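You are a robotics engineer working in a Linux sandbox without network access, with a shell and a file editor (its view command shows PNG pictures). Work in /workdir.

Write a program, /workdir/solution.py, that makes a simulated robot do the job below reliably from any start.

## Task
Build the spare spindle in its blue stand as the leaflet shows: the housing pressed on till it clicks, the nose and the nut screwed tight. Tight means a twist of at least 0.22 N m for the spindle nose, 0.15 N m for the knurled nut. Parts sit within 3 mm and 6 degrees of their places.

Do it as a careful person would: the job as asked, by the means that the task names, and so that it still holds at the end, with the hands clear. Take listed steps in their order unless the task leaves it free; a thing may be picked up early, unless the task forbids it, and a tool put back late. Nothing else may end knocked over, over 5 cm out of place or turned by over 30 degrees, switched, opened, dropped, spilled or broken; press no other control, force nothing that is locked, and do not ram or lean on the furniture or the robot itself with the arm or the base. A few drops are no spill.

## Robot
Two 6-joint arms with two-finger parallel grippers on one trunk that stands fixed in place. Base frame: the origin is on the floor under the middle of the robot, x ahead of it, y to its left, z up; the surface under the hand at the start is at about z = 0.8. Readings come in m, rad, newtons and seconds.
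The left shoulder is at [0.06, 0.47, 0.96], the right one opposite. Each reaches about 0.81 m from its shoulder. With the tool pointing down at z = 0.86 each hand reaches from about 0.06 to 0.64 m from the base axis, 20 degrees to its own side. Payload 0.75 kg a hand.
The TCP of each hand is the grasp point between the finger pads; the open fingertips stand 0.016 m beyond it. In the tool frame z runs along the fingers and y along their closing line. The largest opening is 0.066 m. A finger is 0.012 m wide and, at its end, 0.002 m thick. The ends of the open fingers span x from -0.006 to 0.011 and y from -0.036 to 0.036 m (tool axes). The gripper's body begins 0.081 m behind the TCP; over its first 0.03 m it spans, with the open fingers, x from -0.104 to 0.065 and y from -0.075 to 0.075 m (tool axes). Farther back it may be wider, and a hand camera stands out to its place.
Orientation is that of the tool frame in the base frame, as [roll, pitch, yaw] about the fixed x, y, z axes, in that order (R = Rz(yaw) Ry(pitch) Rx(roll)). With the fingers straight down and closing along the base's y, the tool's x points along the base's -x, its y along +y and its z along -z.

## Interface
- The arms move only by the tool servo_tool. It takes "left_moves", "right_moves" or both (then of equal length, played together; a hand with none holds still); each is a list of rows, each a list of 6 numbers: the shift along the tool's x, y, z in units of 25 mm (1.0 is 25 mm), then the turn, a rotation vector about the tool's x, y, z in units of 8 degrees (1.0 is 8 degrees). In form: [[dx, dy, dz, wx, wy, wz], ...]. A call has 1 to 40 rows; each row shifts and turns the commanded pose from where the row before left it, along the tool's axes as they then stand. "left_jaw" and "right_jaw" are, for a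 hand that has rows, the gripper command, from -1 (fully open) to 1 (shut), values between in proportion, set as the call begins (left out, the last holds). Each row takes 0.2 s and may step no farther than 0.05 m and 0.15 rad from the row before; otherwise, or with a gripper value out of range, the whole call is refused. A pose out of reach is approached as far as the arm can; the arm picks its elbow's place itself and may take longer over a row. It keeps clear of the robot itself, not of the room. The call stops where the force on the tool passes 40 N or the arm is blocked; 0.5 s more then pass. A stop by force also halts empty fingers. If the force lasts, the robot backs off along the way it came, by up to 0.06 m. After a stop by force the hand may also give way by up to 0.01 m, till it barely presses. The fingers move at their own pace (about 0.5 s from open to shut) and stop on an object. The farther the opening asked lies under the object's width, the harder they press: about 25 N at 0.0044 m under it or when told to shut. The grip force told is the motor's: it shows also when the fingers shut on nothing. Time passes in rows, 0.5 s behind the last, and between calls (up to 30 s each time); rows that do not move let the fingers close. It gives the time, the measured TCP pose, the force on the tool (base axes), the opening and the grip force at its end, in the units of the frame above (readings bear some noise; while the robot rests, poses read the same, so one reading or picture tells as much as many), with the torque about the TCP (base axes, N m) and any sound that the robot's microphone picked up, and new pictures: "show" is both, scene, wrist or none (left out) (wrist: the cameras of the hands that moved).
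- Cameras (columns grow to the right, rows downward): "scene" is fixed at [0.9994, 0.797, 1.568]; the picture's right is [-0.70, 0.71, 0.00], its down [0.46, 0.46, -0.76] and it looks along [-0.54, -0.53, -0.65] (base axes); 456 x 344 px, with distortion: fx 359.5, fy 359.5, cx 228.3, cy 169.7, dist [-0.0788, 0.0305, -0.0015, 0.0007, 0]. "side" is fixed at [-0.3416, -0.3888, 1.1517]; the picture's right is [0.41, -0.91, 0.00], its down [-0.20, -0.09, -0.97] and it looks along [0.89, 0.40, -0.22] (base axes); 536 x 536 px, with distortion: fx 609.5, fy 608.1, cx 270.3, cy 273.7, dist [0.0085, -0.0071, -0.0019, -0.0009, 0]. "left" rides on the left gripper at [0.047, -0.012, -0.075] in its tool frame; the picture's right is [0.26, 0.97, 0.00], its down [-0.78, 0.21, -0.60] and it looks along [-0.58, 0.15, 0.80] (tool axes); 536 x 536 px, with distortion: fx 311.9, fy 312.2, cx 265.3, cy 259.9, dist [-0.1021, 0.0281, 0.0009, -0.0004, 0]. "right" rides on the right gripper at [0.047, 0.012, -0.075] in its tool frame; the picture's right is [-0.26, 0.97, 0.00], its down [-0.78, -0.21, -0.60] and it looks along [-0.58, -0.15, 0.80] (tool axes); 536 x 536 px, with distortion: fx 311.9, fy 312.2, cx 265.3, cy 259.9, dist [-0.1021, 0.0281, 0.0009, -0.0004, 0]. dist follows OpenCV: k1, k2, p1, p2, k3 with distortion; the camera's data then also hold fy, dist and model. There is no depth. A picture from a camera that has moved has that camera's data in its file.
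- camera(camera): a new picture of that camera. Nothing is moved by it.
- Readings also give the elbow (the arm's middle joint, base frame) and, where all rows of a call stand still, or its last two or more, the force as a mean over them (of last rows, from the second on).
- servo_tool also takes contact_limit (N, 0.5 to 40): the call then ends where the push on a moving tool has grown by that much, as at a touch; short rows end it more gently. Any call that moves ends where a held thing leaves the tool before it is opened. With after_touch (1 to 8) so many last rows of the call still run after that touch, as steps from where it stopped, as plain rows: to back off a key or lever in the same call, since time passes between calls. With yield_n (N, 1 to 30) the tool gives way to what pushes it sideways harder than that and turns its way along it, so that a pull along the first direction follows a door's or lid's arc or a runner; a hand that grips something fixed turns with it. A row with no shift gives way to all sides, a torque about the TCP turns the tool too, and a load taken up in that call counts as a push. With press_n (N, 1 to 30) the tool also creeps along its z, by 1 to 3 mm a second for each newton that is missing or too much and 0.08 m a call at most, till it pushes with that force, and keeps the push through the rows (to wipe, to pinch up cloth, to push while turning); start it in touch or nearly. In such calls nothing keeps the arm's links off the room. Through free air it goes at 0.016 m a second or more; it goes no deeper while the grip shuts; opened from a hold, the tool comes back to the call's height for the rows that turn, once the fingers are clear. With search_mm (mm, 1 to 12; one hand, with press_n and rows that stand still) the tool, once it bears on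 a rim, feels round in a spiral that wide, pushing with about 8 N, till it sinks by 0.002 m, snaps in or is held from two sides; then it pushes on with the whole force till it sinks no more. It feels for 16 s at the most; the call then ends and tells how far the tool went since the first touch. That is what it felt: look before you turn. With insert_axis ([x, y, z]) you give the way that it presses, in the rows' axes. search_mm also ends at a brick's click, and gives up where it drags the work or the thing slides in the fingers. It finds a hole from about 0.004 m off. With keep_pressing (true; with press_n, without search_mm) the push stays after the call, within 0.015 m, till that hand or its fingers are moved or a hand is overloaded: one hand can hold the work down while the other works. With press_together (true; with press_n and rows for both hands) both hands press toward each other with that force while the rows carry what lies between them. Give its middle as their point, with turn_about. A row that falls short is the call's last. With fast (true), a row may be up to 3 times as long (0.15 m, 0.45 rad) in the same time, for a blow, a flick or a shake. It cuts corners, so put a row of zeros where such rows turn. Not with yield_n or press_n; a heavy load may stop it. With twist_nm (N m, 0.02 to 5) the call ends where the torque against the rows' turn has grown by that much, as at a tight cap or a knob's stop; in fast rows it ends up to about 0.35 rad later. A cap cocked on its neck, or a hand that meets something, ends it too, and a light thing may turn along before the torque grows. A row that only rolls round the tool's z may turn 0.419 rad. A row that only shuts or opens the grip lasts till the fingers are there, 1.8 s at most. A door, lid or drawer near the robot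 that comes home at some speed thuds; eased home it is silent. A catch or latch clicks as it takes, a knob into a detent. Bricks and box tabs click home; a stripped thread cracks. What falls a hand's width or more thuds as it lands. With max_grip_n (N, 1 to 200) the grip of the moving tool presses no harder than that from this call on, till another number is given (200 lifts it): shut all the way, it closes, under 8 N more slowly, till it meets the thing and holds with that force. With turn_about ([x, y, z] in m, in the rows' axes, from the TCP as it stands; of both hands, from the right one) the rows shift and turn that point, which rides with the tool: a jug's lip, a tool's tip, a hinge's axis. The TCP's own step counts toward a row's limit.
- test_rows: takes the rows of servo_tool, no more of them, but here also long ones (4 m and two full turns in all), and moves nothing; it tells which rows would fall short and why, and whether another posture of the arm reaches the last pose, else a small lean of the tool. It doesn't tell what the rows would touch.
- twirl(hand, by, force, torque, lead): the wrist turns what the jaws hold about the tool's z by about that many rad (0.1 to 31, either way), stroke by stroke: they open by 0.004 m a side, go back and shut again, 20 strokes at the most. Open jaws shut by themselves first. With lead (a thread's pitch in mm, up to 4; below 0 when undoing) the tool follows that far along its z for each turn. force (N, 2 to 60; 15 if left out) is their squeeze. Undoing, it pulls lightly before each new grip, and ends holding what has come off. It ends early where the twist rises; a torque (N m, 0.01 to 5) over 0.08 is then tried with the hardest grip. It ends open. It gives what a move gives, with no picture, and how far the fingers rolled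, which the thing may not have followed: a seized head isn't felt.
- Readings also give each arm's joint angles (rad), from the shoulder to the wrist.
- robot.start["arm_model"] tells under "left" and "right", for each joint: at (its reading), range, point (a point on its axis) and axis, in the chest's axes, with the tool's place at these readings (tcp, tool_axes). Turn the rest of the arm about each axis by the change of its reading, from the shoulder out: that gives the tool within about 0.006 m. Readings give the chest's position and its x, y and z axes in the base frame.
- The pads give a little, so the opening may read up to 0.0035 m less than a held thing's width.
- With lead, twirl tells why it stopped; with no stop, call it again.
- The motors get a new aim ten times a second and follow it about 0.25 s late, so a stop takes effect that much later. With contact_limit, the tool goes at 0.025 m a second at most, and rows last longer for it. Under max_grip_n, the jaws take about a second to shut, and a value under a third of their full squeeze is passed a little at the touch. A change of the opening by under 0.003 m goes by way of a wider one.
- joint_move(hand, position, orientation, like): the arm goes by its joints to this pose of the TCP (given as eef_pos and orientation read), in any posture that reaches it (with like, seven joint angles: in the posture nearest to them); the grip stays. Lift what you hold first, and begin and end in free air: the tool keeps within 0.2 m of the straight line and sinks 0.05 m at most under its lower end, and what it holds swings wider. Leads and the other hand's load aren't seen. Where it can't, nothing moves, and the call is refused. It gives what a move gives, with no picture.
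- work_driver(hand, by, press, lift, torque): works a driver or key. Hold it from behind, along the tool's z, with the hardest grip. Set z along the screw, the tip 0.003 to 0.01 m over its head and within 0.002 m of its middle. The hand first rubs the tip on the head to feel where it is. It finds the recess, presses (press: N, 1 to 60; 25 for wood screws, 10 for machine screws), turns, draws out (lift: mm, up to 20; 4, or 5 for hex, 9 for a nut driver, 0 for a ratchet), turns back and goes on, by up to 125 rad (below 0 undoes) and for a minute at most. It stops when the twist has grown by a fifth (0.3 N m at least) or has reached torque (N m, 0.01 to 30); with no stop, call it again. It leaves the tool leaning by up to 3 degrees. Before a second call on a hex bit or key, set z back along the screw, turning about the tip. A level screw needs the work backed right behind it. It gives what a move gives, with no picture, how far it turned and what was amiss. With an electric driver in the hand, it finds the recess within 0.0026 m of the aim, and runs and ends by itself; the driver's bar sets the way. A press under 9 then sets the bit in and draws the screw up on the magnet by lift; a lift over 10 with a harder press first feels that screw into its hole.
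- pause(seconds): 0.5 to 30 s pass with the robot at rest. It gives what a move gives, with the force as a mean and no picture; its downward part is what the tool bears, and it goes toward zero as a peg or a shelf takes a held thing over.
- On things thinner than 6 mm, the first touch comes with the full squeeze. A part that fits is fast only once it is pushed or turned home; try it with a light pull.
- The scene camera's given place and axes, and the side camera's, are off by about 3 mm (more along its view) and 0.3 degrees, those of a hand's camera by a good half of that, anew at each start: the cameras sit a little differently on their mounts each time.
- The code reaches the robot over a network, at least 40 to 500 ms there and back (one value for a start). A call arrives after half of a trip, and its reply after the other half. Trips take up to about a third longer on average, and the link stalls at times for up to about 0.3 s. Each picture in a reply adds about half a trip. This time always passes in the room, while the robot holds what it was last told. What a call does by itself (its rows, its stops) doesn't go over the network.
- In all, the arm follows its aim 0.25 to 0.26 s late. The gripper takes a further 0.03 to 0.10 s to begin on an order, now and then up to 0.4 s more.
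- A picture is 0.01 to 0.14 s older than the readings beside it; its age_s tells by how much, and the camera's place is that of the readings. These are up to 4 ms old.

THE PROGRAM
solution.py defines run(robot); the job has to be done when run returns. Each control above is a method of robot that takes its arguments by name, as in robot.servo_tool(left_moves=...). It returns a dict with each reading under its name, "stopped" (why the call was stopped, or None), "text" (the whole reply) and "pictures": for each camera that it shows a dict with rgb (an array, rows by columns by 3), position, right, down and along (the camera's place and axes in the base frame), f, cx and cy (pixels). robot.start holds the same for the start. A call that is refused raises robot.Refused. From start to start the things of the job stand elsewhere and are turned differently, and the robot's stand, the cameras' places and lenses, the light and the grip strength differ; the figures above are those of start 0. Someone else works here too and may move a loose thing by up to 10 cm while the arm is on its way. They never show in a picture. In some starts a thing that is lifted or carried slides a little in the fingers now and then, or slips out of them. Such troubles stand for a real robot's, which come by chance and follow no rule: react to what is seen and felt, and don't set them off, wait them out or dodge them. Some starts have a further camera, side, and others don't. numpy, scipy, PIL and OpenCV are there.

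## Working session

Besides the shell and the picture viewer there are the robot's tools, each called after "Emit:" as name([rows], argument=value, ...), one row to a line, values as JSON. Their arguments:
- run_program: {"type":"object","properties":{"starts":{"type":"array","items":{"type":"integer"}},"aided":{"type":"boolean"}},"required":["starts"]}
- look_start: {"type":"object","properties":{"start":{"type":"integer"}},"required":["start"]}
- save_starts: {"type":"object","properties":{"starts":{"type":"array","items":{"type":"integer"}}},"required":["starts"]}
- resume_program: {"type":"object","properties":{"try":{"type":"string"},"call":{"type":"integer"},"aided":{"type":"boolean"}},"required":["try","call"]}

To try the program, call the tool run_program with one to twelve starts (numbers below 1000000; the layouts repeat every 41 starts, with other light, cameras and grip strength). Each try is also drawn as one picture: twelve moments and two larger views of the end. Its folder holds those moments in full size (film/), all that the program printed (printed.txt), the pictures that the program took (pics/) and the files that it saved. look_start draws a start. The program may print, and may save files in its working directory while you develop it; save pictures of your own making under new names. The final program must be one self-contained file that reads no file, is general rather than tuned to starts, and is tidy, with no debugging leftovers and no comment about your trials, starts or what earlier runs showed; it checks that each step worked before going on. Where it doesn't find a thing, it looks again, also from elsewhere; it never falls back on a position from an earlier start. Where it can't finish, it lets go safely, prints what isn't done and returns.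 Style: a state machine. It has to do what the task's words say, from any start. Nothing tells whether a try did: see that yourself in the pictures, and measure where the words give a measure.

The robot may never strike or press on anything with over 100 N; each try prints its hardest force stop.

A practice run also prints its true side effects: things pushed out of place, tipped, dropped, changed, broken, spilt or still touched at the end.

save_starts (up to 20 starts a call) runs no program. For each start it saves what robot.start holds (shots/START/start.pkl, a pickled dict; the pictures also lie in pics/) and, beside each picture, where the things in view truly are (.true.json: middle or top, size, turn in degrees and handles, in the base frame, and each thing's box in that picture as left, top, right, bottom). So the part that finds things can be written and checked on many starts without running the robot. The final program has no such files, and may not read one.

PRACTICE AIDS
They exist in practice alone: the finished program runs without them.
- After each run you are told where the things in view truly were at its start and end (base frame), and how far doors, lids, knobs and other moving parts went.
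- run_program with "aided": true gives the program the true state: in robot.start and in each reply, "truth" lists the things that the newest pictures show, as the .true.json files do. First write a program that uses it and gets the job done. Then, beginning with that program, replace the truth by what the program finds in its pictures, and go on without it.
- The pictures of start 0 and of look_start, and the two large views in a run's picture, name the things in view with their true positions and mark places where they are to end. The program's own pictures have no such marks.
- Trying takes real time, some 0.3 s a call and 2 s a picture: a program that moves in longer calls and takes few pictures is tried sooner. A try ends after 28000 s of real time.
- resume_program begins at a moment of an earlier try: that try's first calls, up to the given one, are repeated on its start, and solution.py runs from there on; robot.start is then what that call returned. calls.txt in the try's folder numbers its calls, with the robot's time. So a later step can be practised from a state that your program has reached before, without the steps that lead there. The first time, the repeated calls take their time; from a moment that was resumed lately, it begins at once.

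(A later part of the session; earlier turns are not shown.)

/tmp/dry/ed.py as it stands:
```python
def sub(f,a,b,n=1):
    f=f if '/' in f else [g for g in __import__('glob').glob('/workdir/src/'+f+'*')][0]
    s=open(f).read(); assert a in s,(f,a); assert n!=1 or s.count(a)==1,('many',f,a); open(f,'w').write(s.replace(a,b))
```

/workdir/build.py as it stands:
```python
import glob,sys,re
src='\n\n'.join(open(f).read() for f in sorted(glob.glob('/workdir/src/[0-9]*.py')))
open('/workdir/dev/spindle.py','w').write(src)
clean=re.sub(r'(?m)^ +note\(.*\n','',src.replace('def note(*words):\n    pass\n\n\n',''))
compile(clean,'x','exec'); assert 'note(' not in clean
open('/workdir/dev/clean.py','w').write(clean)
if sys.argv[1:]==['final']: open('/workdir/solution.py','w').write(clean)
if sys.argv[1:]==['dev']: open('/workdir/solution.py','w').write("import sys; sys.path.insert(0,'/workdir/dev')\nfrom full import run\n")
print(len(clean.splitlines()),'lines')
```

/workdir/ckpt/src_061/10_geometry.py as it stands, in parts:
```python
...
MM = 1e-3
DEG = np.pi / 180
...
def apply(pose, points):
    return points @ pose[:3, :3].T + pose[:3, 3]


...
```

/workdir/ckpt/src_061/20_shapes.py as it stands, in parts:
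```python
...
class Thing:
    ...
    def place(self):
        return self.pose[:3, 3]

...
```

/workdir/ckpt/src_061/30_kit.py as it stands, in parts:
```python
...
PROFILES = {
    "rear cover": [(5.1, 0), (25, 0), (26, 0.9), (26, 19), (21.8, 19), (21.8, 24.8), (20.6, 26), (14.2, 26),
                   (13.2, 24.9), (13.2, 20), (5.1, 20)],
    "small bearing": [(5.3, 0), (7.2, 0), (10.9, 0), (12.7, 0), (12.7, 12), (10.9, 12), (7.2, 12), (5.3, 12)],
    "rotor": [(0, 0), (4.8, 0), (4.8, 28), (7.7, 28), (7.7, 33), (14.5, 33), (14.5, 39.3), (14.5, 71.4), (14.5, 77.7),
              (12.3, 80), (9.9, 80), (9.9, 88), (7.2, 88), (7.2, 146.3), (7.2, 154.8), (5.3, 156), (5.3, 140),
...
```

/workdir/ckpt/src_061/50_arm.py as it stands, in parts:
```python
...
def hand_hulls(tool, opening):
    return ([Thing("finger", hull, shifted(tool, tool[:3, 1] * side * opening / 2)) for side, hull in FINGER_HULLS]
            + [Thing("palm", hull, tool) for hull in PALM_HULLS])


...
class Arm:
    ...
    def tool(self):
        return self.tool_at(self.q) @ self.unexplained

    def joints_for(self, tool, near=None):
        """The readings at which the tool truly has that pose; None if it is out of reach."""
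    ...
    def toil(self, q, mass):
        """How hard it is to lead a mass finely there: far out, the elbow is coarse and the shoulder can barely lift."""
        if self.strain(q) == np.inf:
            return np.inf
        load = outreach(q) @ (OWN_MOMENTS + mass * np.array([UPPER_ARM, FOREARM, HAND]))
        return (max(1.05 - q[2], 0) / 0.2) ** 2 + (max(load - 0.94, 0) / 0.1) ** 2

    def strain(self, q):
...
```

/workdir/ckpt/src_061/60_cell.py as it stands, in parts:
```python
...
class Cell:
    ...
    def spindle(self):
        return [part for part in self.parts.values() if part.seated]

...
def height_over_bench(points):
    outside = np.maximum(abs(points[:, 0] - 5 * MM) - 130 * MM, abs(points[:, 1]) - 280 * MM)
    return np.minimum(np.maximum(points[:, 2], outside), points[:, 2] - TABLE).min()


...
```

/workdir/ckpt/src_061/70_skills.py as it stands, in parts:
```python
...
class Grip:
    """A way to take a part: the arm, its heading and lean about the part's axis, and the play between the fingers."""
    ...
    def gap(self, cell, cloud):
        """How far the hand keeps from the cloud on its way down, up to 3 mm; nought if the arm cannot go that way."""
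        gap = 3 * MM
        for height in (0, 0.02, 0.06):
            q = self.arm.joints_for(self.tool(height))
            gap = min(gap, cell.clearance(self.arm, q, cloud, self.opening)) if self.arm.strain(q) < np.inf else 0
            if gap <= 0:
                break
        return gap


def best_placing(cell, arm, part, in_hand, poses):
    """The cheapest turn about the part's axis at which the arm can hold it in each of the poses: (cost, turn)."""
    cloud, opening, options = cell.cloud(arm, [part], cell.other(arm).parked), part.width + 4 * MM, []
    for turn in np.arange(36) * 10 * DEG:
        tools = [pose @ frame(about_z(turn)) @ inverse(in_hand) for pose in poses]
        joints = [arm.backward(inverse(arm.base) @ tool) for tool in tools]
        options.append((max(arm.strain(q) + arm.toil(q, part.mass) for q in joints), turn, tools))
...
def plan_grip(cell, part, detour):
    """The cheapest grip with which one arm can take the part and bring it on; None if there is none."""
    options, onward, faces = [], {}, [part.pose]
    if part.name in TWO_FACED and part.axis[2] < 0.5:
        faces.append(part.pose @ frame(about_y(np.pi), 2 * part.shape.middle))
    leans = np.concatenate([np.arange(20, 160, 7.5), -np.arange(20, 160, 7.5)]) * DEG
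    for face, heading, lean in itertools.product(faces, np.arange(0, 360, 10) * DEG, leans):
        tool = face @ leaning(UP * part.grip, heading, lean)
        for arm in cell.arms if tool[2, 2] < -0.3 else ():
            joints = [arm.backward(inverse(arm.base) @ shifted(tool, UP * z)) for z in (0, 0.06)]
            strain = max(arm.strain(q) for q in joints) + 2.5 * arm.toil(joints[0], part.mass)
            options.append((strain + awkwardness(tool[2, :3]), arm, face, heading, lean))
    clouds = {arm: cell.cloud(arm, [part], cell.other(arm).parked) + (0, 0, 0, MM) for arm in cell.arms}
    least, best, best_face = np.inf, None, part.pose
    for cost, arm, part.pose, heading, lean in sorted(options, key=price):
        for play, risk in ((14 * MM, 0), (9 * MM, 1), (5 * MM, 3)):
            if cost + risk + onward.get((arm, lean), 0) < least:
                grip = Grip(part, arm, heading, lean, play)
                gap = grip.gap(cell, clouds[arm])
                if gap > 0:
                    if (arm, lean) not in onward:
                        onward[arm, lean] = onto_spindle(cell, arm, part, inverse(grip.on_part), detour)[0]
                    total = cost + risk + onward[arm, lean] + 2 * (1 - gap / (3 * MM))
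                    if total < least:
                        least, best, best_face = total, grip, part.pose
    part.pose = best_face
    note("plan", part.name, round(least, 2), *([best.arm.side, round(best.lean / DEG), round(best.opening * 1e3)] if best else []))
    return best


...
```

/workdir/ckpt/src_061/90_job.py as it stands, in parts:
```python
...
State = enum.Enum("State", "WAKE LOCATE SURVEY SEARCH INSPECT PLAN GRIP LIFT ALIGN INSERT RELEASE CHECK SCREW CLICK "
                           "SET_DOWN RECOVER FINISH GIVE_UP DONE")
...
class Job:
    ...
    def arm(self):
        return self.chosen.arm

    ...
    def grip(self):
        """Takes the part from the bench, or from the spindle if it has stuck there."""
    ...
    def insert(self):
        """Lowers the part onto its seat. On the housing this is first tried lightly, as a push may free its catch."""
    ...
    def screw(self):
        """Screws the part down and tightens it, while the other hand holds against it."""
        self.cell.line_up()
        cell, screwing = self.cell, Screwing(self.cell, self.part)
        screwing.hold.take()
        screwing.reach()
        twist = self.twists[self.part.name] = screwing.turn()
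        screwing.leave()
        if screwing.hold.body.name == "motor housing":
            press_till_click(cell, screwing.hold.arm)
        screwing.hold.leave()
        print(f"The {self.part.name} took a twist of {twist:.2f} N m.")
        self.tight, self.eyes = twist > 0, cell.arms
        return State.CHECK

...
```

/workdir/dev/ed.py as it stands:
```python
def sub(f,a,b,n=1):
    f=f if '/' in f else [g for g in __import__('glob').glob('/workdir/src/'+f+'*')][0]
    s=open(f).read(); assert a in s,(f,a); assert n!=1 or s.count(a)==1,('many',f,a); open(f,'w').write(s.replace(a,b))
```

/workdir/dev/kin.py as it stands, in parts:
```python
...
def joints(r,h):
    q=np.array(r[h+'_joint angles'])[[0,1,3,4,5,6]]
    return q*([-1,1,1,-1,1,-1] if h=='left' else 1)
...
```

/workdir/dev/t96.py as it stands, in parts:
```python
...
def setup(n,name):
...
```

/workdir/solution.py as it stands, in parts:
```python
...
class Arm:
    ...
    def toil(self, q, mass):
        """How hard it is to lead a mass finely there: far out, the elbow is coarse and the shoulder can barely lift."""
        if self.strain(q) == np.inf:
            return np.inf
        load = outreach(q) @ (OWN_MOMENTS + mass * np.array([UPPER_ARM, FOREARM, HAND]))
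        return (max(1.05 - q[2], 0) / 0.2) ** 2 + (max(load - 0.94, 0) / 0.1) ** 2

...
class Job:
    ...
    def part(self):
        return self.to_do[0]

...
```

```bash
cd /workdir; for n in 21 62 103 144 185 226; do for f in runs/*_start$n/printed.txt; do [ -f $f ] && echo $f $(grep -a "plan motor housing" $f | cut -c1-70 | tr '\n' ';') $(grep -c blocked $f) $(tail -1 $f | cut -c1-50); done; done; cat > dev/t97.py <<'E'
import sys; sys.path.insert(0,'dev')
from t96 import *
log=[]
spindle.note=lambda *a:log.append(a)
def one(a):
    n,name=a; c,o,p=setup(n,name)
    if p.pose is None or p.place[0]>-0.125: return None
    g=plan_grip(c,p,4)
    if g is None: return n,name,None
    q=g.arm.joints_for(g.tool()); t=g.tool()
    hs=[(h.name,round(height_over_bench(apply(h.pose,h.shape.corners))*1e3,1),round(height_over_bench(apply(h.pose,dense(h.shape.corners)))*1e3,1)) for h in hand_hulls(t,g.opening)]
    return n,name,(p.place*1e3).round(),g.arm.side,round(g.lean/DEG),round((g.opening-p.width)*1e3),t[:3,2].round(2),'cost',log[-1][2],'q',q[3:].round(2),'corner gap',min(h[1] for h in hs),'dense gap',min(h[2] for h in hs)
def dense(c):
    return np.vstack([np.linspace(a,b,40) for a,b in itertools.combinations(c,2)])
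if __name__=='__main__':
    with mp.Pool(2) as P:
        for r in P.imap(one,[(n,k) for k in PROFILES for n in list(range(41))+[270]]):
            if r: print(*r,flush=True)
E
OMP_NUM_THREADS=1 OPENBLAS_NUM_THREADS=1 timeout 150 python dev/t97.py; grep -n -B25 -A14 "^def hand_hulls" src/*.py | cut -d- -f3- ; grep -n -A22 "^class Hull" src/20_shapes.py
```

```text
runs/051_start144/printed.txt 0 left: 0 sim 1574 real 2155 calls 676
14 rear cover [-136.  285.  -10.] left 20 14 [ 0.34 -0.06 -0.94] cost 1.57 q [ 0.61  0.43 -1.31] corner gap 10.6 dense gap 10.6
16 rear cover [-138.  123.  -10.] left 35 14 [-0.57  0.   -0.82] cost 1.28 q [-0.45  1.42  2.47] corner gap 9.7 dense gap 4.9
18 rear cover [-139.   76.  -10.] right 28 14 [ 0.46  0.   -0.89] cost 1.04 q [-0.55  1.01  1.55] corner gap 8.6 dense gap 8.6
19 rear cover [-132.  248.  -10.] left 20 14 [ 0.34 -0.06 -0.94] cost 1.55 q [ 0.59  0.48 -1.35] corner gap 4.1 dense gap 1.8
21 rear cover [-135.  255.  -10.] left 20 14 [ 0.32 -0.12 -0.94] cost 4.68 q [ 0.35  0.55 -0.84] corner gap 4.1 dense gap 4.1
0 small bearing [-135. -125.  -10.] right 35 14 [-0.57  0.   -0.82] cost 1.29 q [ 0.44  1.39 -2.52] corner gap 6.2 dense gap 1.9
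3 small bearing [-149. -138.  -10.] right 42 14 [-0.63  0.23 -0.74] cost 3.68 q [ 0.59  1.7  -2.25] corner gap 5.9 dense gap 3.2
4 small bearing [-138.   -8.  -10.] right 28 14 [-0.45  0.08 -0.89] cost 1.39 q [ 0.44  1.21 -2.33] corner gap 5.9 dense gap 2.0
13 small bearing [-131.   33.  -10.] right 28 14 [-0.46  0.   -0.89] cost 1.74 q [ 0.33  1.39 -2.49] corner gap 2.5 dense gap -0.1
18 small bearing [-138.  253.  -10.] left 28 14 [ 0.45  0.08 -0.89] cost 2.71 q [ 0.76  0.69 -1.86] corner gap 4.0 dense gap 4.0
23 small bearing [-140.  155.  -10.] left 28 14 [ 0.46  0.   -0.89] cost 1.37 q [ 0.68  0.79 -1.8 ] corner gap 6.7 dense gap 6.7
24 small bearing [-131.  200.  -10.] left 35 14 [-0.57  0.   -0.82] cost 1.4 q [-0.28  1.53  2.74] corner gap 2.9 dense gap -0.1
27 small bearing [-149.  172.  -10.] left 42 14 [-0.67  0.12 -0.74] cost 1.32 q [-0.48  1.7   2.47] corner gap 5.9 dense gap 4.8
34 small bearing [-146.  117.  -10.] left 35 14 [-0.57  0.   -0.82] cost 1.28 q [-0.46  1.4   2.46] corner gap 6.2 dense gap 6.2
35 small bearing [-133.  185.  -10.] left 35 14 [-0.57  0.   -0.82] cost 1.33 q [-0.41  1.36  2.59] corner gap 4.9 dense gap 0.9
37 small bearing [-139.  159.  -10.] left 35 14 [-0.54 -0.2  -0.82] cost 1.28 q [-0.46  1.39  2.47] corner gap 3.8 dense gap 0.1
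38 small bearing [-131.  -49.  -10.] right 28 14 [-0.46  0.   -0.89] cost 1.78 q [ 0.36  1.25 -2.51] corner gap 2.5 dense gap -0.1
40 small bearing [-146.   33.  -10.] right 28 14 [-0.43  0.16 -0.89] cost 1.18 q [ 0.49  1.31 -1.93] corner gap 6.7 dense gap 4.2
270 small bearing [-131.  200.  -10.] left 35 14 [-0.57  0.   -0.82] cost 1.4 q [-0.28  1.53  2.74] corner gap 2.9 dense gap -0.1
17 motor housing [-144.  -73.  -10.] left 42 14 [ 0.52 -0.43 -0.74] cost 3.42 q [ 0.7   0.38 -0.94] corner gap 36.4 dense gap 36.4
0 cooling fan [-147.   73.  -10.] left 28 14 [-0.43 -0.16 -0.89] cost 1.35 q [-0.51  1.15  2.11] corner gap 3.2 dense gap 1.8
2 cooling fan [-140.  173.  -10.] left 28 14 [-0.45 -0.08 -0.89] cost 1.48 q [-0.43  1.15  2.42] corner gap 3.2 dense gap 0.7
19 cooling fan [-132.   19.  -10.] right 28 14 [ 0.46  0.   -0.89] cost 2.05 q [-0.57  0.99  1.66] corner gap 1.6 dense gap 1.6
21 cooling fan [-143.  -25.  -10.] right 28 14 [-0.43  0.16 -0.89] cost 1.34 q [ 0.42  1.3  -2.3 ] corner gap 3.2 dense gap -0.4
38 cooling fan [-142.  130.  -10.] right 28 14 [-0.43  0.16 -0.89] cost 1.18 q [ 0.49  1.3  -1.94] corner gap 3.2 dense gap -0.8
3 large bearing [-147.   88.  -10.] left 42 14 [-0.59 -0.34 -0.74] cost 1.42 q [-0.63  1.53  2.26] corner gap 4.4 dense gap 0.0
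5 large bearing [-143. -188.  -10.] right 35 14 [-0.57  0.   -0.82] cost 1.34 q [ 0.4   1.31 -2.63] corner gap 4.7 dense gap 4.7
6 large bearing [-132. -200.  -10.] right 28 14 [-0.46  0.   -0.89] cost 1.51 q [ 0.33  1.2  -2.61] corner gap 3.5 dense gap 0.0
11 large bearing [-144.  118.  -10.] right 28 14 [-0.4   0.23 -0.89] cost 1.1 q [ 0.51  1.26 -1.73] corner gap 3.8 dense gap -0.3
12 large bearing [-134.   31.  -10.] right 28 14 [ 0.46  0.   -0.89] cost 1.1 q [-0.56  1.02  1.65] corner gap 3.6 dense gap 3.6
23 large bearing [-131. -233.  -10.] right 35 14 [-0.57  0.   -0.82] cost 1.45 q [ 0.29  1.28 -2.81] corner gap 2.9 dense gap -1.1
25 large bearing [-144.  196.  -10.] left 35 14 [-0.56 -0.1  -0.82] cost 1.3 q [-0.36  1.43  2.63] corner gap 4.7 dense gap 3.0
28 large bearing [-130.  -65.  -10.] right 28 14 [-0.46  0.   -0.89] cost 2.57 q [ 0.39  1.36 -2.36] corner gap 1.5 dense gap -1.1
35 large bearing [-131.   84.  -10.] left 28 14 [-0.46  0.   -0.89] cost 1.74 q [-0.39  1.36  2.36] corner gap 2.5 dense gap -0.5
39 large bearing [-145. -205.  -10.] right 35 14 [-0.57  0.   -0.82] cost 1.38 q [ 0.34  1.27 -2.75] corner gap 4.7 dense gap 4.7
40 large bearing [-145.  -70.  -10.] right 35 14 [-0.54  0.2  -0.82] cost 1.29 q [ 0.6   1.23 -2.24] corner gap 4.7 dense gap 1.4
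4 spindle nose [-135. -269.  -10.] right 20 11 [ 0.34  0.   -0.94] cost 1.91 q [-0.62  0.34  1.17] corner gap 4.4 dense gap 4.4
31 spindle nose [-141.   28.  -10.] right 28 11 [ 0.46  0.   -0.89] cost 1.66 q [-0.58  0.88  1.49] corner gap 8.2 dense gap 8.2
35 spindle nose [-136. -259.  -10.] right 28 11 [-0.43 -0.16 -0.89] cost 1.66 q [ 0.16  1.23 -2.9 ] corner gap 8.2 dense gap 7.4
11 dust ring [-147. -277.  -10.] right 20 14 [ 0.34  0.   -0.94] cost 1.85 q [-0.72  0.4   1.49] corner gap 3.1 dense gap 3.1
17 dust ring [-130. -154.  -10.] right 20 14 [-0.34  0.   -0.94] cost 7.66 q [ 0.22  1.52 -2.49] corner gap 1.2 dense gap -1.7
21 dust ring [-140.  -95.  -10.] right 28 14 [-0.43  0.16 -0.89] cost 1.64 q [ 0.39  1.25 -2.44] corner gap 2.7 dense gap -1.1
24 dust ring [-141. -172.  -10.] right 42 14 [-0.68  0.   -0.74] cost 3.39 q [ 0.43  1.76 -2.54] corner gap 1.9 dense gap 1.1
25 dust ring [-149.  -69.  -10.] right 42 14 [-0.59  0.34 -0.74] cost 3.43 q [ 0.7   1.46 -2.08] corner gap 1.9 dense gap -0.8
26 dust ring [-133. -218.  -10.] right 28 14 [-0.46  0.   -0.89] cost 1.75 q [ 0.32  1.18 -2.64] corner gap 2.7 dense gap -0.7
29 dust ring [-146.  -74.  -10.] right 28 14 [-0.43  0.16 -0.89] cost 1.57 q [ 0.51  1.13 -2.16] corner gap 2.7 dense gap 1.8
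32 dust ring [-140. -134.  -10.] right 20 14 [ 0.34  0.06 -0.94] cost 1.62 q [-0.59  0.53  1.44] corner gap 3.1 dense gap 3.1
34 dust ring [-139. -130.  -10.] right 28 14 [-0.43  0.16 -0.89] cost 1.64 q [ 0.49  1.09 -2.28] corner gap 2.7 dense gap -1.9
270 dust ring [-141. -172.  -10.] right 42 14 [-0.68  0.   -0.74] cost 3.39 q [ 0.43  1.76 -2.54] corner gap 1.9 dense gap 1.1
9 brass collet [-156. -166.  -10.] right 35 14 [-0.56  0.1  -0.82] cost 1.32 q [ 0.41  1.32 -2.6 ] corner gap 11.7 dense gap 11.7
16 brass collet [-135. -201.  -10.] right 35 14 [-0.57  0.   -0.82] cost 1.33 q [ 0.38  1.34 -2.65] corner gap 6.9 dense gap 4.6
31 brass collet [-157.  -34.  -10.] right 28 14 [-0.45  0.08 -0.89] cost 2.09 q [ 0.39  1.42 -2.32] corner gap 12.2 dense gap 12.2
38 brass collet [-151. -103.  -10.] right 35 14 [-0.57  0.   -0.82] cost 1.34 q [ 0.39  1.3  -2.65] corner gap 11.7 dense gap 11.7
2 knurled nut [-147.  -82.  -10.] right 35 14 [-0.56  0.1  -0.82] cost 1.26 q [ 0.53  1.33 -2.34] corner gap 7.7 dense gap 6.3
4 knurled nut [-151. -201.  -10.] right 35 14 [-0.56  0.1  -0.82] cost 1.41 q [ 0.36  1.2  -2.76] corner gap 7.7 dense gap 7.7
12 knurled nut [-147. -211.  -10.] right 35 14 [-0.57  0.   -0.82] cost 1.35 q [ 0.38  1.3  -2.67] corner gap 7.7 dense gap 7.7
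16 knurled nut [-140.  -68.  -10.] right 35 14 [-0.54  0.2  -0.82] cost 1.27 q [ 0.6   1.25 -2.23] corner gap 4.8 dense gap 1.4
17 knurled nut [-147.   57.  -10.] left 50 14 [-0.66 -0.38 -0.64] cost 2.15 q [-0.74  1.65  2.2 ] corner gap 7.1 dense gap 1.5
20 knurled nut [-140. -258.  -10.] right 20 14 [ 0.34  0.06 -0.94] cost 4.83 q [-0.44  0.57  1.08] corner gap 5.8 dense gap 5.7
22 knurled nut [-151. -132.  -10.] right 35 14 [-0.57  0.   -0.82] cost 1.29 q [ 0.45  1.36 -2.52] corner gap 7.7 dense gap 7.7
26 knurled nut [-150.   17.  -10.] right 20 14 [-0.34  0.06 -0.94] cost 5.21 q [ 0.34  1.3  -2.01] corner gap 8.6 dense gap 8.6
32 knurled nut [-148.  -77.  -10.] right 35 14 [-0.54  0.2  -0.82] cost 1.34 q [ 0.59  1.19 -2.35] corner gap 7.7 dense gap 4.9
36 knurled nut [-150. -172.  -10.] right 35 14 [-0.57  0.   -0.82] cost 1.32 q [ 0.42  1.32 -2.59] corner gap 7.7 dense gap 7.7
39 knurled nut [-147.   13.  -10.] right 20 14 [ 0.34  0.   -0.94] cost 1.57 q [-0.44  0.88  1.57] corner gap 8.6 dense gap 8.6
# ---------------------------------------------------------------- arms

UPPER_ARM, FOREARM, HAND, BEND = 0.30594, 0.3, 0.1997, 0.1974
LOWEST = np.array([-3.0, -1.75, 0.1, -2.9, 0.2, -2.9])
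HIGHEST = np.array([3.0, 1.17, 3.0, 2.9, 2.1, 2.9])
SLACK = np.array([2.5, 8.0, 7.0, 2.0, 4.0, 1.5]) * 1e-3    # half of each joint's dead band, rad
SAG = np.array([0.0, -8.0, -7.5, 0.0, -2.0, 0.0]) * 1e-3   # command less reading in the middle of that band
WELL_BENT = 0.66                                            # straighter than this, the elbow follows short moves badly
STIFFNESS = np.array([43.0, 265.0, 227.0, 10.4, 37.0, 10.4])  # N m per rad
OWN_MOMENTS = np.array([0.605, 0.35, 0.08])                 # on the shoulder, of each link when level, kg m
FULL_OPENING = 0.066
PINCH = np.array([4.0, 0, 15.0]) * MM                       # where the fingertips bear on a part

# One finger, in the tool frame less half the opening: its tip and its root, and the edges that its camera sees well.
FINGER = [[(x, y, 15.9) for x in (-1.6, 8.4) for y in (0, 1.6)] + [(x, y, -37) for x in (-20, 19) for y in (5, 24.5)],
          [(x, y, z) for y in (5.5, 27) for x, z in
           ((19, -37), (26, -44), (28, -51), (25, -58), (19, -81), (-21, -81), (-25.5, -52), (-20, -37))]]
FINGER_EDGES = np.array([[(-3.02, 0.22, 11.45), (-23.67, 5.90, -46.53)], [(-0.96, -0.17, 15.64), (7.31, 0.08, 16.36)],
                         [(0.81, 2.00, -5.16), (-15.66, 6.43, -52.02)], [(2.49, 1.92, -4.32), (9.50, 5.25, -39.49)],
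                         [(9.28, 2.34, 11.82), (14.92, 14.76, -16.41)]]) * MM
FINGER_HULLS = [(side, Hull(np.array(corners) * (1, side, 1))) for corners in FINGER for side in (-1, 1)]
PALM_HULLS = [box((-104, -20), (-24, 24), (-130, -81)), box((-34, 30), (-75, 75), (-112, -81)),
              box((25, 65), (-35, 35), (-112, -70)), box((-45, 45), (-45, 45), (-235, -112))]


src/50_arm.py:26:def hand_hulls(tool, opening):
    return ([Thing("finger", hull, shifted(tool, tool[:3, 1] * side * opening / 2)) for side, hull in FINGER_HULLS]
            + [Thing("palm", hull, tool) for hull in PALM_HULLS])


def outreach(q):
    """The sines of the angles at which the upper arm, the forearm and the hand stand from the vertical."""
    return np.sin([q[1] + BEND, q[1] + q[2], q[1] + q[2] + q[4] * np.cos(q[3])])


class FingerEdges:
    """The edges of both open fingers, as a shape."""
    middle = np.zeros(3)

    def __init__(self, opening):
71:class Hull:
72-    """A convex body around some points."""
73-
74-    def __init__(self, corners):
75-        self.corners = np.array(corners, float) * MM
76-        planes = np.unique(ConvexHull(self.corners).equations.round(7), axis=0)
77-        self.normals, self.offsets = planes[:, :3], planes[:, 3]
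78-        self.middle = (self.corners.min(0) + self.corners.max(0)) / 2
79-        self.reach = np.linalg.norm(self.corners - self.middle, axis=1).max()
80-        bevels = [way for way in itertools.product((-1.0, 0, 1), repeat=3) if np.count_nonzero(way) > 1]
81-        self.ways = np.vstack([self.normals, unit(np.array(bevels))]).T
82-        self.extents = (self.corners @ self.ways).max(0)
83-
84-    @functools.cached_property
85-    def wires(self):
86-        """Points along the edges and across the faces."""
87-        pairs = {tuple(sorted(pair)) for face in ConvexHull(self.corners).simplices
88-                 for pair in itertools.combinations(face, 2)}
89-        points = np.vstack([np.linspace(a, b, int(np.linalg.norm(b - a) / 0.012) + 2)
90-                            for a, b in self.corners[list(pairs)]])
91-        return points[np.unique((points / 0.005).round(), axis=0, return_index=True)[1]]
92-
93-    def distance(self, points):
```

```bash
cd /workdir/dev; cat > e62.py <<'E'
from ed import sub
sub('70','''            if gap <= 0:
                break
        return gap
''','''            if gap <= 0:
                break
        return gap

    def scraping(self):
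        """The cost of fingers that reach down beside the board and lie close over its edge."""
        fingers = np.array([apply(hull.pose, hull.shape.corners) for hull in hand_hulls(self.tool(), self.opening)[:2]])
        at_corners = height_over_bench(fingers.reshape(-1, 3))
        between = height_over_bench(np.linspace(fingers[:, None], fingers[:, :, None], 40).reshape(-1, 3))
        return 1.5 * max(min(at_corners, 1.5 * MM) - between, 0) / MM
''')
sub('70','''+ 2 * (1 - gap / (3 * MM))
''','''+ 2 * (1 - gap / (3 * MM)) + grip.scraping()
''')
sub('50','''(max(load - 0.94, 0) / 0.1) ** 2
''','''(max(load - 0.94, 0) / 0.1) ** 2 + max(load - FULL_LOAD, 0) / 0.01
''')
sub('50','''FULL_OPENING = 0.066
''','''FULL_LOAD = 1.06                                            # the most that the shoulder lifts, kg m
FULL_OPENING = 0.066
''')
sub('90','''        """Screws the part down and tightens it, while the other hand holds against it."""
''','''        """Screws the part down and tightens it, while the other hand holds against it.

        If the fingers slip short of the twist that is asked, both hands take hold anew, twice at the most.
        """
''')
sub('90','''        self.tight, self.eyes = twist > 0, cell.arms
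''','''        self.tight = twist >= screwing.thread.asked or twist > 0 and self.visits[State.SCREW] > 2
        self.eyes = cell.arms
''')
E
python e62.py; cd ..; python build.py dev; cat > dev/t98.py <<'E'
import sys; sys.path.insert(0,'dev')
from t97 import *
c,o,p=setup(270,'dust ring'); g=Grip(p,c.arms[1],160*DEG,50*DEG,14*MM); t=g.tool()
print(t[:3,2],[(h.name,round(height_over_bench(apply(h.pose,h.shape.corners))*1e3,1),round(height_over_bench(apply(h.pose,dense(h.shape.corners)))*1e3,1)) for h in hand_hulls(t,g.opening)][:2],g.scraping())
E
python dev/t98.py; export OMP_NUM_THREADS=1 OPENBLAS_NUM_THREADS=1; timeout 150 python dev/t97.py | grep -E "ring|fan|bearing|None"; timeout 100 python dev/t96.py; grep -a -n -i "housing" runs/051_start144/printed.txt | cut -c1-150 | head -12; ls -d runs/*_start{21,62,103,144,185,226} 2>/dev/null
```

```text
2403 lines
[-0.71984631  0.26200263 -0.64278761] [('finger', np.float64(1.6), np.float64(-3.2)), ('finger', np.float64(1.6), np.float64(1.6))] 6.995290109418098
0 small bearing [-135. -125.  -10.] right 35 14 [-0.57  0.   -0.82] cost 1.29 q [ 0.44  1.39 -2.52] corner gap 6.2 dense gap 1.9
3 small bearing [-149. -138.  -10.] right 42 14 [-0.63  0.23 -0.74] cost 3.68 q [ 0.59  1.7  -2.25] corner gap 5.9 dense gap 3.2
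4 small bearing [-138.   -8.  -10.] right 28 14 [-0.45  0.08 -0.89] cost 1.39 q [ 0.44  1.21 -2.33] corner gap 5.9 dense gap 2.0
13 small bearing [-131.   33.  -10.] right 28 14 [ 0.46  0.   -0.89] cost 2.83 q [-0.71  0.69  1.68] corner gap 1.3 dense gap 1.1
18 small bearing [-138.  253.  -10.] left 28 14 [ 0.45  0.08 -0.89] cost 2.71 q [ 0.76  0.69 -1.86] corner gap 4.0 dense gap 4.0
23 small bearing [-140.  155.  -10.] left 28 14 [ 0.46  0.   -0.89] cost 1.37 q [ 0.68  0.79 -1.8 ] corner gap 6.7 dense gap 6.7
24 small bearing [-131.  200.  -10.] left 28 14 [ 0.46  0.   -0.89] cost 3.04 q [ 0.85  0.47 -1.57] corner gap 1.3 dense gap 1.1
27 small bearing [-149.  172.  -10.] left 42 14 [-0.67  0.12 -0.74] cost 1.32 q [-0.48  1.7   2.47] corner gap 5.9 dense gap 4.8
34 small bearing [-146.  117.  -10.] left 35 14 [-0.57  0.   -0.82] cost 1.28 q [-0.46  1.4   2.46] corner gap 6.2 dense gap 6.2
35 small bearing [-133.  185.  -10.] left 28 14 [ 0.46  0.   -0.89] cost 1.89 q [ 0.8   0.65 -1.87] corner gap 2.6 dense gap 2.6
37 small bearing [-139.  159.  -10.] left 35 14 [-0.56 -0.1  -0.82] cost 1.28 q [-0.39  1.47  2.56] corner gap 6.2 dense gap 1.8
38 small bearing [-131.  -49.  -10.] right 28 14 [ 0.46  0.   -0.89] cost 3.03 q [-0.77  0.68  1.85] corner gap 1.3 dense gap 1.1
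40 small bearing [-146.   33.  -10.] right 28 14 [-0.43  0.16 -0.89] cost 1.18 q [ 0.49  1.31 -1.93] corner gap 6.7 dense gap 4.2
270 small bearing [-131.  200.  -10.] left 28 14 [ 0.46  0.   -0.89] cost 3.04 q [ 0.85  0.47 -1.57] corner gap 1.3 dense gap 1.1
0 cooling fan [-147.   73.  -10.] left 28 14 [-0.43 -0.16 -0.89] cost 1.35 q [-0.51  1.15  2.11] corner gap 3.2 dense gap 1.8
2 cooling fan [-140.  173.  -10.] left 35 14 [-0.57  0.   -0.82] cost 1.49 q [-0.42  1.35  2.57] corner gap 2.7 dense gap 2.3
19 cooling fan [-132.   19.  -10.] right 28 14 [ 0.46  0.   -0.89] cost 2.05 q [-0.57  0.99  1.66] corner gap 1.6 dense gap 1.6
21 cooling fan [-143.  -25.  -10.] right 20 14 [ 0.34  0.   -0.94] cost 1.73 q [-0.46  0.7   1.32] corner gap 3.6 dense gap 3.6
38 cooling fan [-142.  130.  -10.] right 28 14 [-0.45  0.08 -0.89] cost 1.25 q [ 0.45  1.42 -2.05] corner gap 3.2 dense gap 1.8
3 large bearing [-147.   88.  -10.] left 42 14 [-0.63 -0.23 -0.74] cost 1.86 q [-0.56  1.67  2.33] corner gap 4.4 dense gap 1.2
5 large bearing [-143. -188.  -10.] right 35 14 [-0.57  0.   -0.82] cost 1.34 q [ 0.4   1.31 -2.63] corner gap 4.7 dense gap 4.7
6 large bearing [-132. -200.  -10.] right 28 14 [ 0.46  0.   -0.89] cost 2.71 q [-0.86  0.6   1.9 ] corner gap 1.6 dense gap 1.6
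11 large bearing [-144.  118.  -10.] left 42 14 [-0.67  0.12 -0.74] cost 1.32 q [-0.48  1.71  2.47] corner gap 4.4 dense gap 1.7
12 large bearing [-134.   31.  -10.] right 28 14 [ 0.46  0.   -0.89] cost 1.1 q [-0.56  1.02  1.65] corner gap 3.6 dense gap 3.6
23 large bearing [-131. -233.  -10.] right 20 14 [ 0.34  0.   -0.94] cost 3.44 q [-0.66  0.46  1.5 ] corner gap 0.4 dense gap 0.4
25 large bearing [-144.  196.  -10.] left 35 14 [-0.56 -0.1  -0.82] cost 1.3 q [-0.36  1.43  2.63] corner gap 4.7 dense gap 3.0
28 large bearing [-130.  -65.  -10.] left 35 14 [ 0.57  0.   -0.82] cost 2.95 q [ 0.66  1.17 -1.68] corner gap 0.5 dense gap 0.3
35 large bearing [-131.   84.  -10.] right 35 14 [ 0.57  0.   -0.82] cost 2.51 q [-0.66  1.17  1.68] corner gap 0.9 dense gap 0.9
39 large bearing [-145. -205.  -10.] right 35 14 [-0.57  0.   -0.82] cost 1.38 q [ 0.34  1.27 -2.75] corner gap 4.7 dense gap 4.7
40 large bearing [-145.  -70.  -10.] right 28 14 [-0.43  0.16 -0.89] cost 1.34 q [ 0.5   1.14 -2.15] corner gap 5.2 dense gap 2.3
11 dust ring [-147. -277.  -10.] right 20 14 [ 0.34  0.   -0.94] cost 1.85 q [-0.72  0.4   1.49] corner gap 3.1 dense gap 3.1
17 dust ring [-130. -154.  -10.] right -20 14 [ 0.34 -0.   -0.94] cost 9.51 q [-0.4   0.76 -1.96] corner gap 0.6 dense gap 0.6
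21 dust ring [-140.  -95.  -10.] right 20 14 [ 0.34  0.06 -0.94] cost 1.65 q [-0.46  0.5   1.05] corner gap 3.1 dense gap 3.1
24 dust ring [-141. -172.  -10.] right 42 14 [-0.68  0.   -0.74] cost 4.02 q [ 0.43  1.76 -2.54] corner gap 1.9 dense gap 1.1
25 dust ring [-149.  -69.  -10.] left 20 14 [ 0.34  0.   -0.94] cost 4.89 q [ 0.36  1.09 -1.31] corner gap 3.1 dense gap 3.1
26 dust ring [-133. -218.  -10.] right 28 14 [ 0.46  0.   -0.89] cost 2.16 q [-0.91  0.57  1.94] corner gap 2.6 dense gap 2.6
29 dust ring [-146.  -74.  -10.] right 28 14 [-0.43  0.16 -0.89] cost 1.57 q [ 0.51  1.13 -2.16] corner gap 2.7 dense gap 1.8
32 dust ring [-140. -134.  -10.] right 20 14 [ 0.34  0.06 -0.94] cost 1.62 q [-0.59  0.53  1.44] corner gap 3.1 dense gap 3.1
34 dust ring [-139. -130.  -10.] right 28 14 [-0.46  0.   -0.89] cost 1.66 q [ 0.37  1.25 -2.48] corner gap 2.7 dense gap 2.7
270 dust ring [-141. -172.  -10.] right 42 14 [-0.68  0.   -0.74] cost 4.02 q [ 0.43  1.76 -2.54] corner gap 1.9 dense gap 1.1
13 motor housing [ 445. -160.] [ 28. 154.   0.] [np.float64(0.63), np.float64(0.621)] right 35 1.019
18 motor housing [445. -60.] [ 39. 104.   0.] [np.float64(0.601), np.float64(0.666)] left 50 0.967
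21 motor housing [ 495. -110.] [ 37. 135.   0.] [np.float64(0.649), np.float64(0.684)] left 42 1.05
25 motor housing [495.  40.] [ 78. 119.   0.] [np.float64(0.6), np.float64(0.812)] left 42 0.967
31 motor housing [495. -60.] [ 60. 125.   0.] [np.float64(0.64), np.float64(0.729)] left 42 1.031
38 motor housing [ 395. -110.] [ 42. 103.   0.] [np.float64(0.608), np.float64(0.597)] right 35 1.026
3 rotor [545.  40.] [ 80. 225.   0.] [np.float64(0.601), np.float64(0.927)] left 35 0.974
13 rotor [ 445. -160.] [ 80. 225.   0.] [np.float64(0.617), np.float64(0.709)] left -42 1.023
17 rotor [545.  40.] [ 80. 225.   0.] [np.float64(0.601), np.float64(0.927)] left 35 0.974
21 rotor [ 495. -110.] [ 80. 225.   0.] [np.float64(0.625), np.float64(0.779)] left 50 1.017
31 rotor [495. -60.] [ 80. 225.   0.] [np.float64(0.599), np.float64(0.818)] left 42 0.958
runs/051_start144
```

```bash
cd /workdir/dev; cat > e63.py <<'E'
from ed import sub
sub('50','''    def toil(self, q, mass):''','''    def toil(self, q, mass, lifting=False):''')
sub('50','''        return (max(1.05 - q[2], 0) / 0.2) ** 2 + (max(load - 0.94, 0) / 0.1) ** 2 + max(load - FULL_LOAD, 0) / 0.01
''','''        overload = lifting * max(load - FULL_LOAD, 0)
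        return (max(1.05 - q[2], 0) / 0.2) ** 2 + (max(load - 0.94, 0) / 0.1) ** 2 + overload / 0.01
''')
sub('70','''2.5 * arm.toil(joints[0], part.mass)''','''2.5 * arm.toil(joints[0], part.mass, lifting=True)''')
E
python e63.py; cd ..; python build.py dev; export OMP_NUM_THREADS=1 OPENBLAS_NUM_THREADS=1; timeout 100 python dev/t96.py | cut -d']' -f1,4; python build.py final; diff ckpt/solution_061.py solution.py; python -c "import solution" ; awk 'length>120' solution.py | wc -l; python dev/unused.py; cp solution.py ckpt/solution_062.py; cp -r src ckpt/src_062
```

```text
2404 lines
13 motor housing [ 445. -160.] right 35 1.019
18 motor housing [445. -60.] left 50 0.967
21 motor housing [ 495. -110.] left 42 1.05
25 motor housing [495.  40.] left 42 0.967
31 motor housing [495. -60.] left 42 1.031
38 motor housing [ 395. -110.] right 35 1.026
3 rotor [545.  40.] left 35 0.974
13 rotor [ 445. -160.] left 58 1.026
17 rotor [545.  40.] left 35 0.974
21 rotor [ 495. -110.] left 58 1.014
31 rotor [495. -60.] left 42 0.958
2404 lines
624a625
> FULL_LOAD = 1.06                                            # the most that the shoulder lifts, kg m
779c780
<     def toil(self, q, mass):
---
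>     def toil(self, q, mass, lifting=False):
784c785,786
<         return (max(1.05 - q[2], 0) / 0.2) ** 2 + (max(load - 0.94, 0) / 0.1) ** 2
---
>         overload = lifting * max(load - FULL_LOAD, 0)
>         return (max(1.05 - q[2], 0) / 0.2) ** 2 + (max(load - 0.94, 0) / 0.1) ** 2 + overload / 0.01
1643a1646,1652
>     def scraping(self):
>         """The cost of fingers that reach down beside the board and lie close over its edge."""
>         fingers = np.array([apply(hull.pose, hull.shape.corners) for hull in hand_hulls(self.tool(), self.opening)[:2]])
>         at_corners = height_over_bench(fingers.reshape(-1, 3))
>         between = height_over_bench(np.linspace(fingers[:, None], fingers[:, :, None], 40).reshape(-1, 3))
>         return 1.5 * max(min(at_corners, 1.5 * MM) - between, 0) / MM
> 
1710c1719
<             strain = max(arm.strain(q) for q in joints) + 2.5 * arm.toil(joints[0], part.mass)
---
>             strain = max(arm.strain(q) for q in joints) + 2.5 * arm.toil(joints[0], part.mass, lifting=True)
1722c1731
<                     total = cost + risk + onward[arm, lean] + 2 * (1 - gap / (3 * MM))
---
>                     total = cost + risk + onward[arm, lean] + 2 * (1 - gap / (3 * MM)) + grip.scraping()
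2306c2315,2318
<         """Screws the part down and tightens it, while the other hand holds against it."""
---
>         """Screws the part down and tightens it, while the other hand holds against it.
> 
>         If the fingers slip short of the twist that is asked, both hands take hold anew, twice at the most.
>         """
2317c2329,2330
<         self.tight, self.eyes = twist > 0, cell.arms
---
>         self.tight = twist >= screwing.thread.asked or twist > 0 and self.visits[State.SCREW] > 2
>         self.eyes = cell.arms
0
import numpy
arg edges eye
arg edges step
arg hides eye
no doc: ['frame', 'edges', 'edges', 'hides', 'hides', 'score']
```

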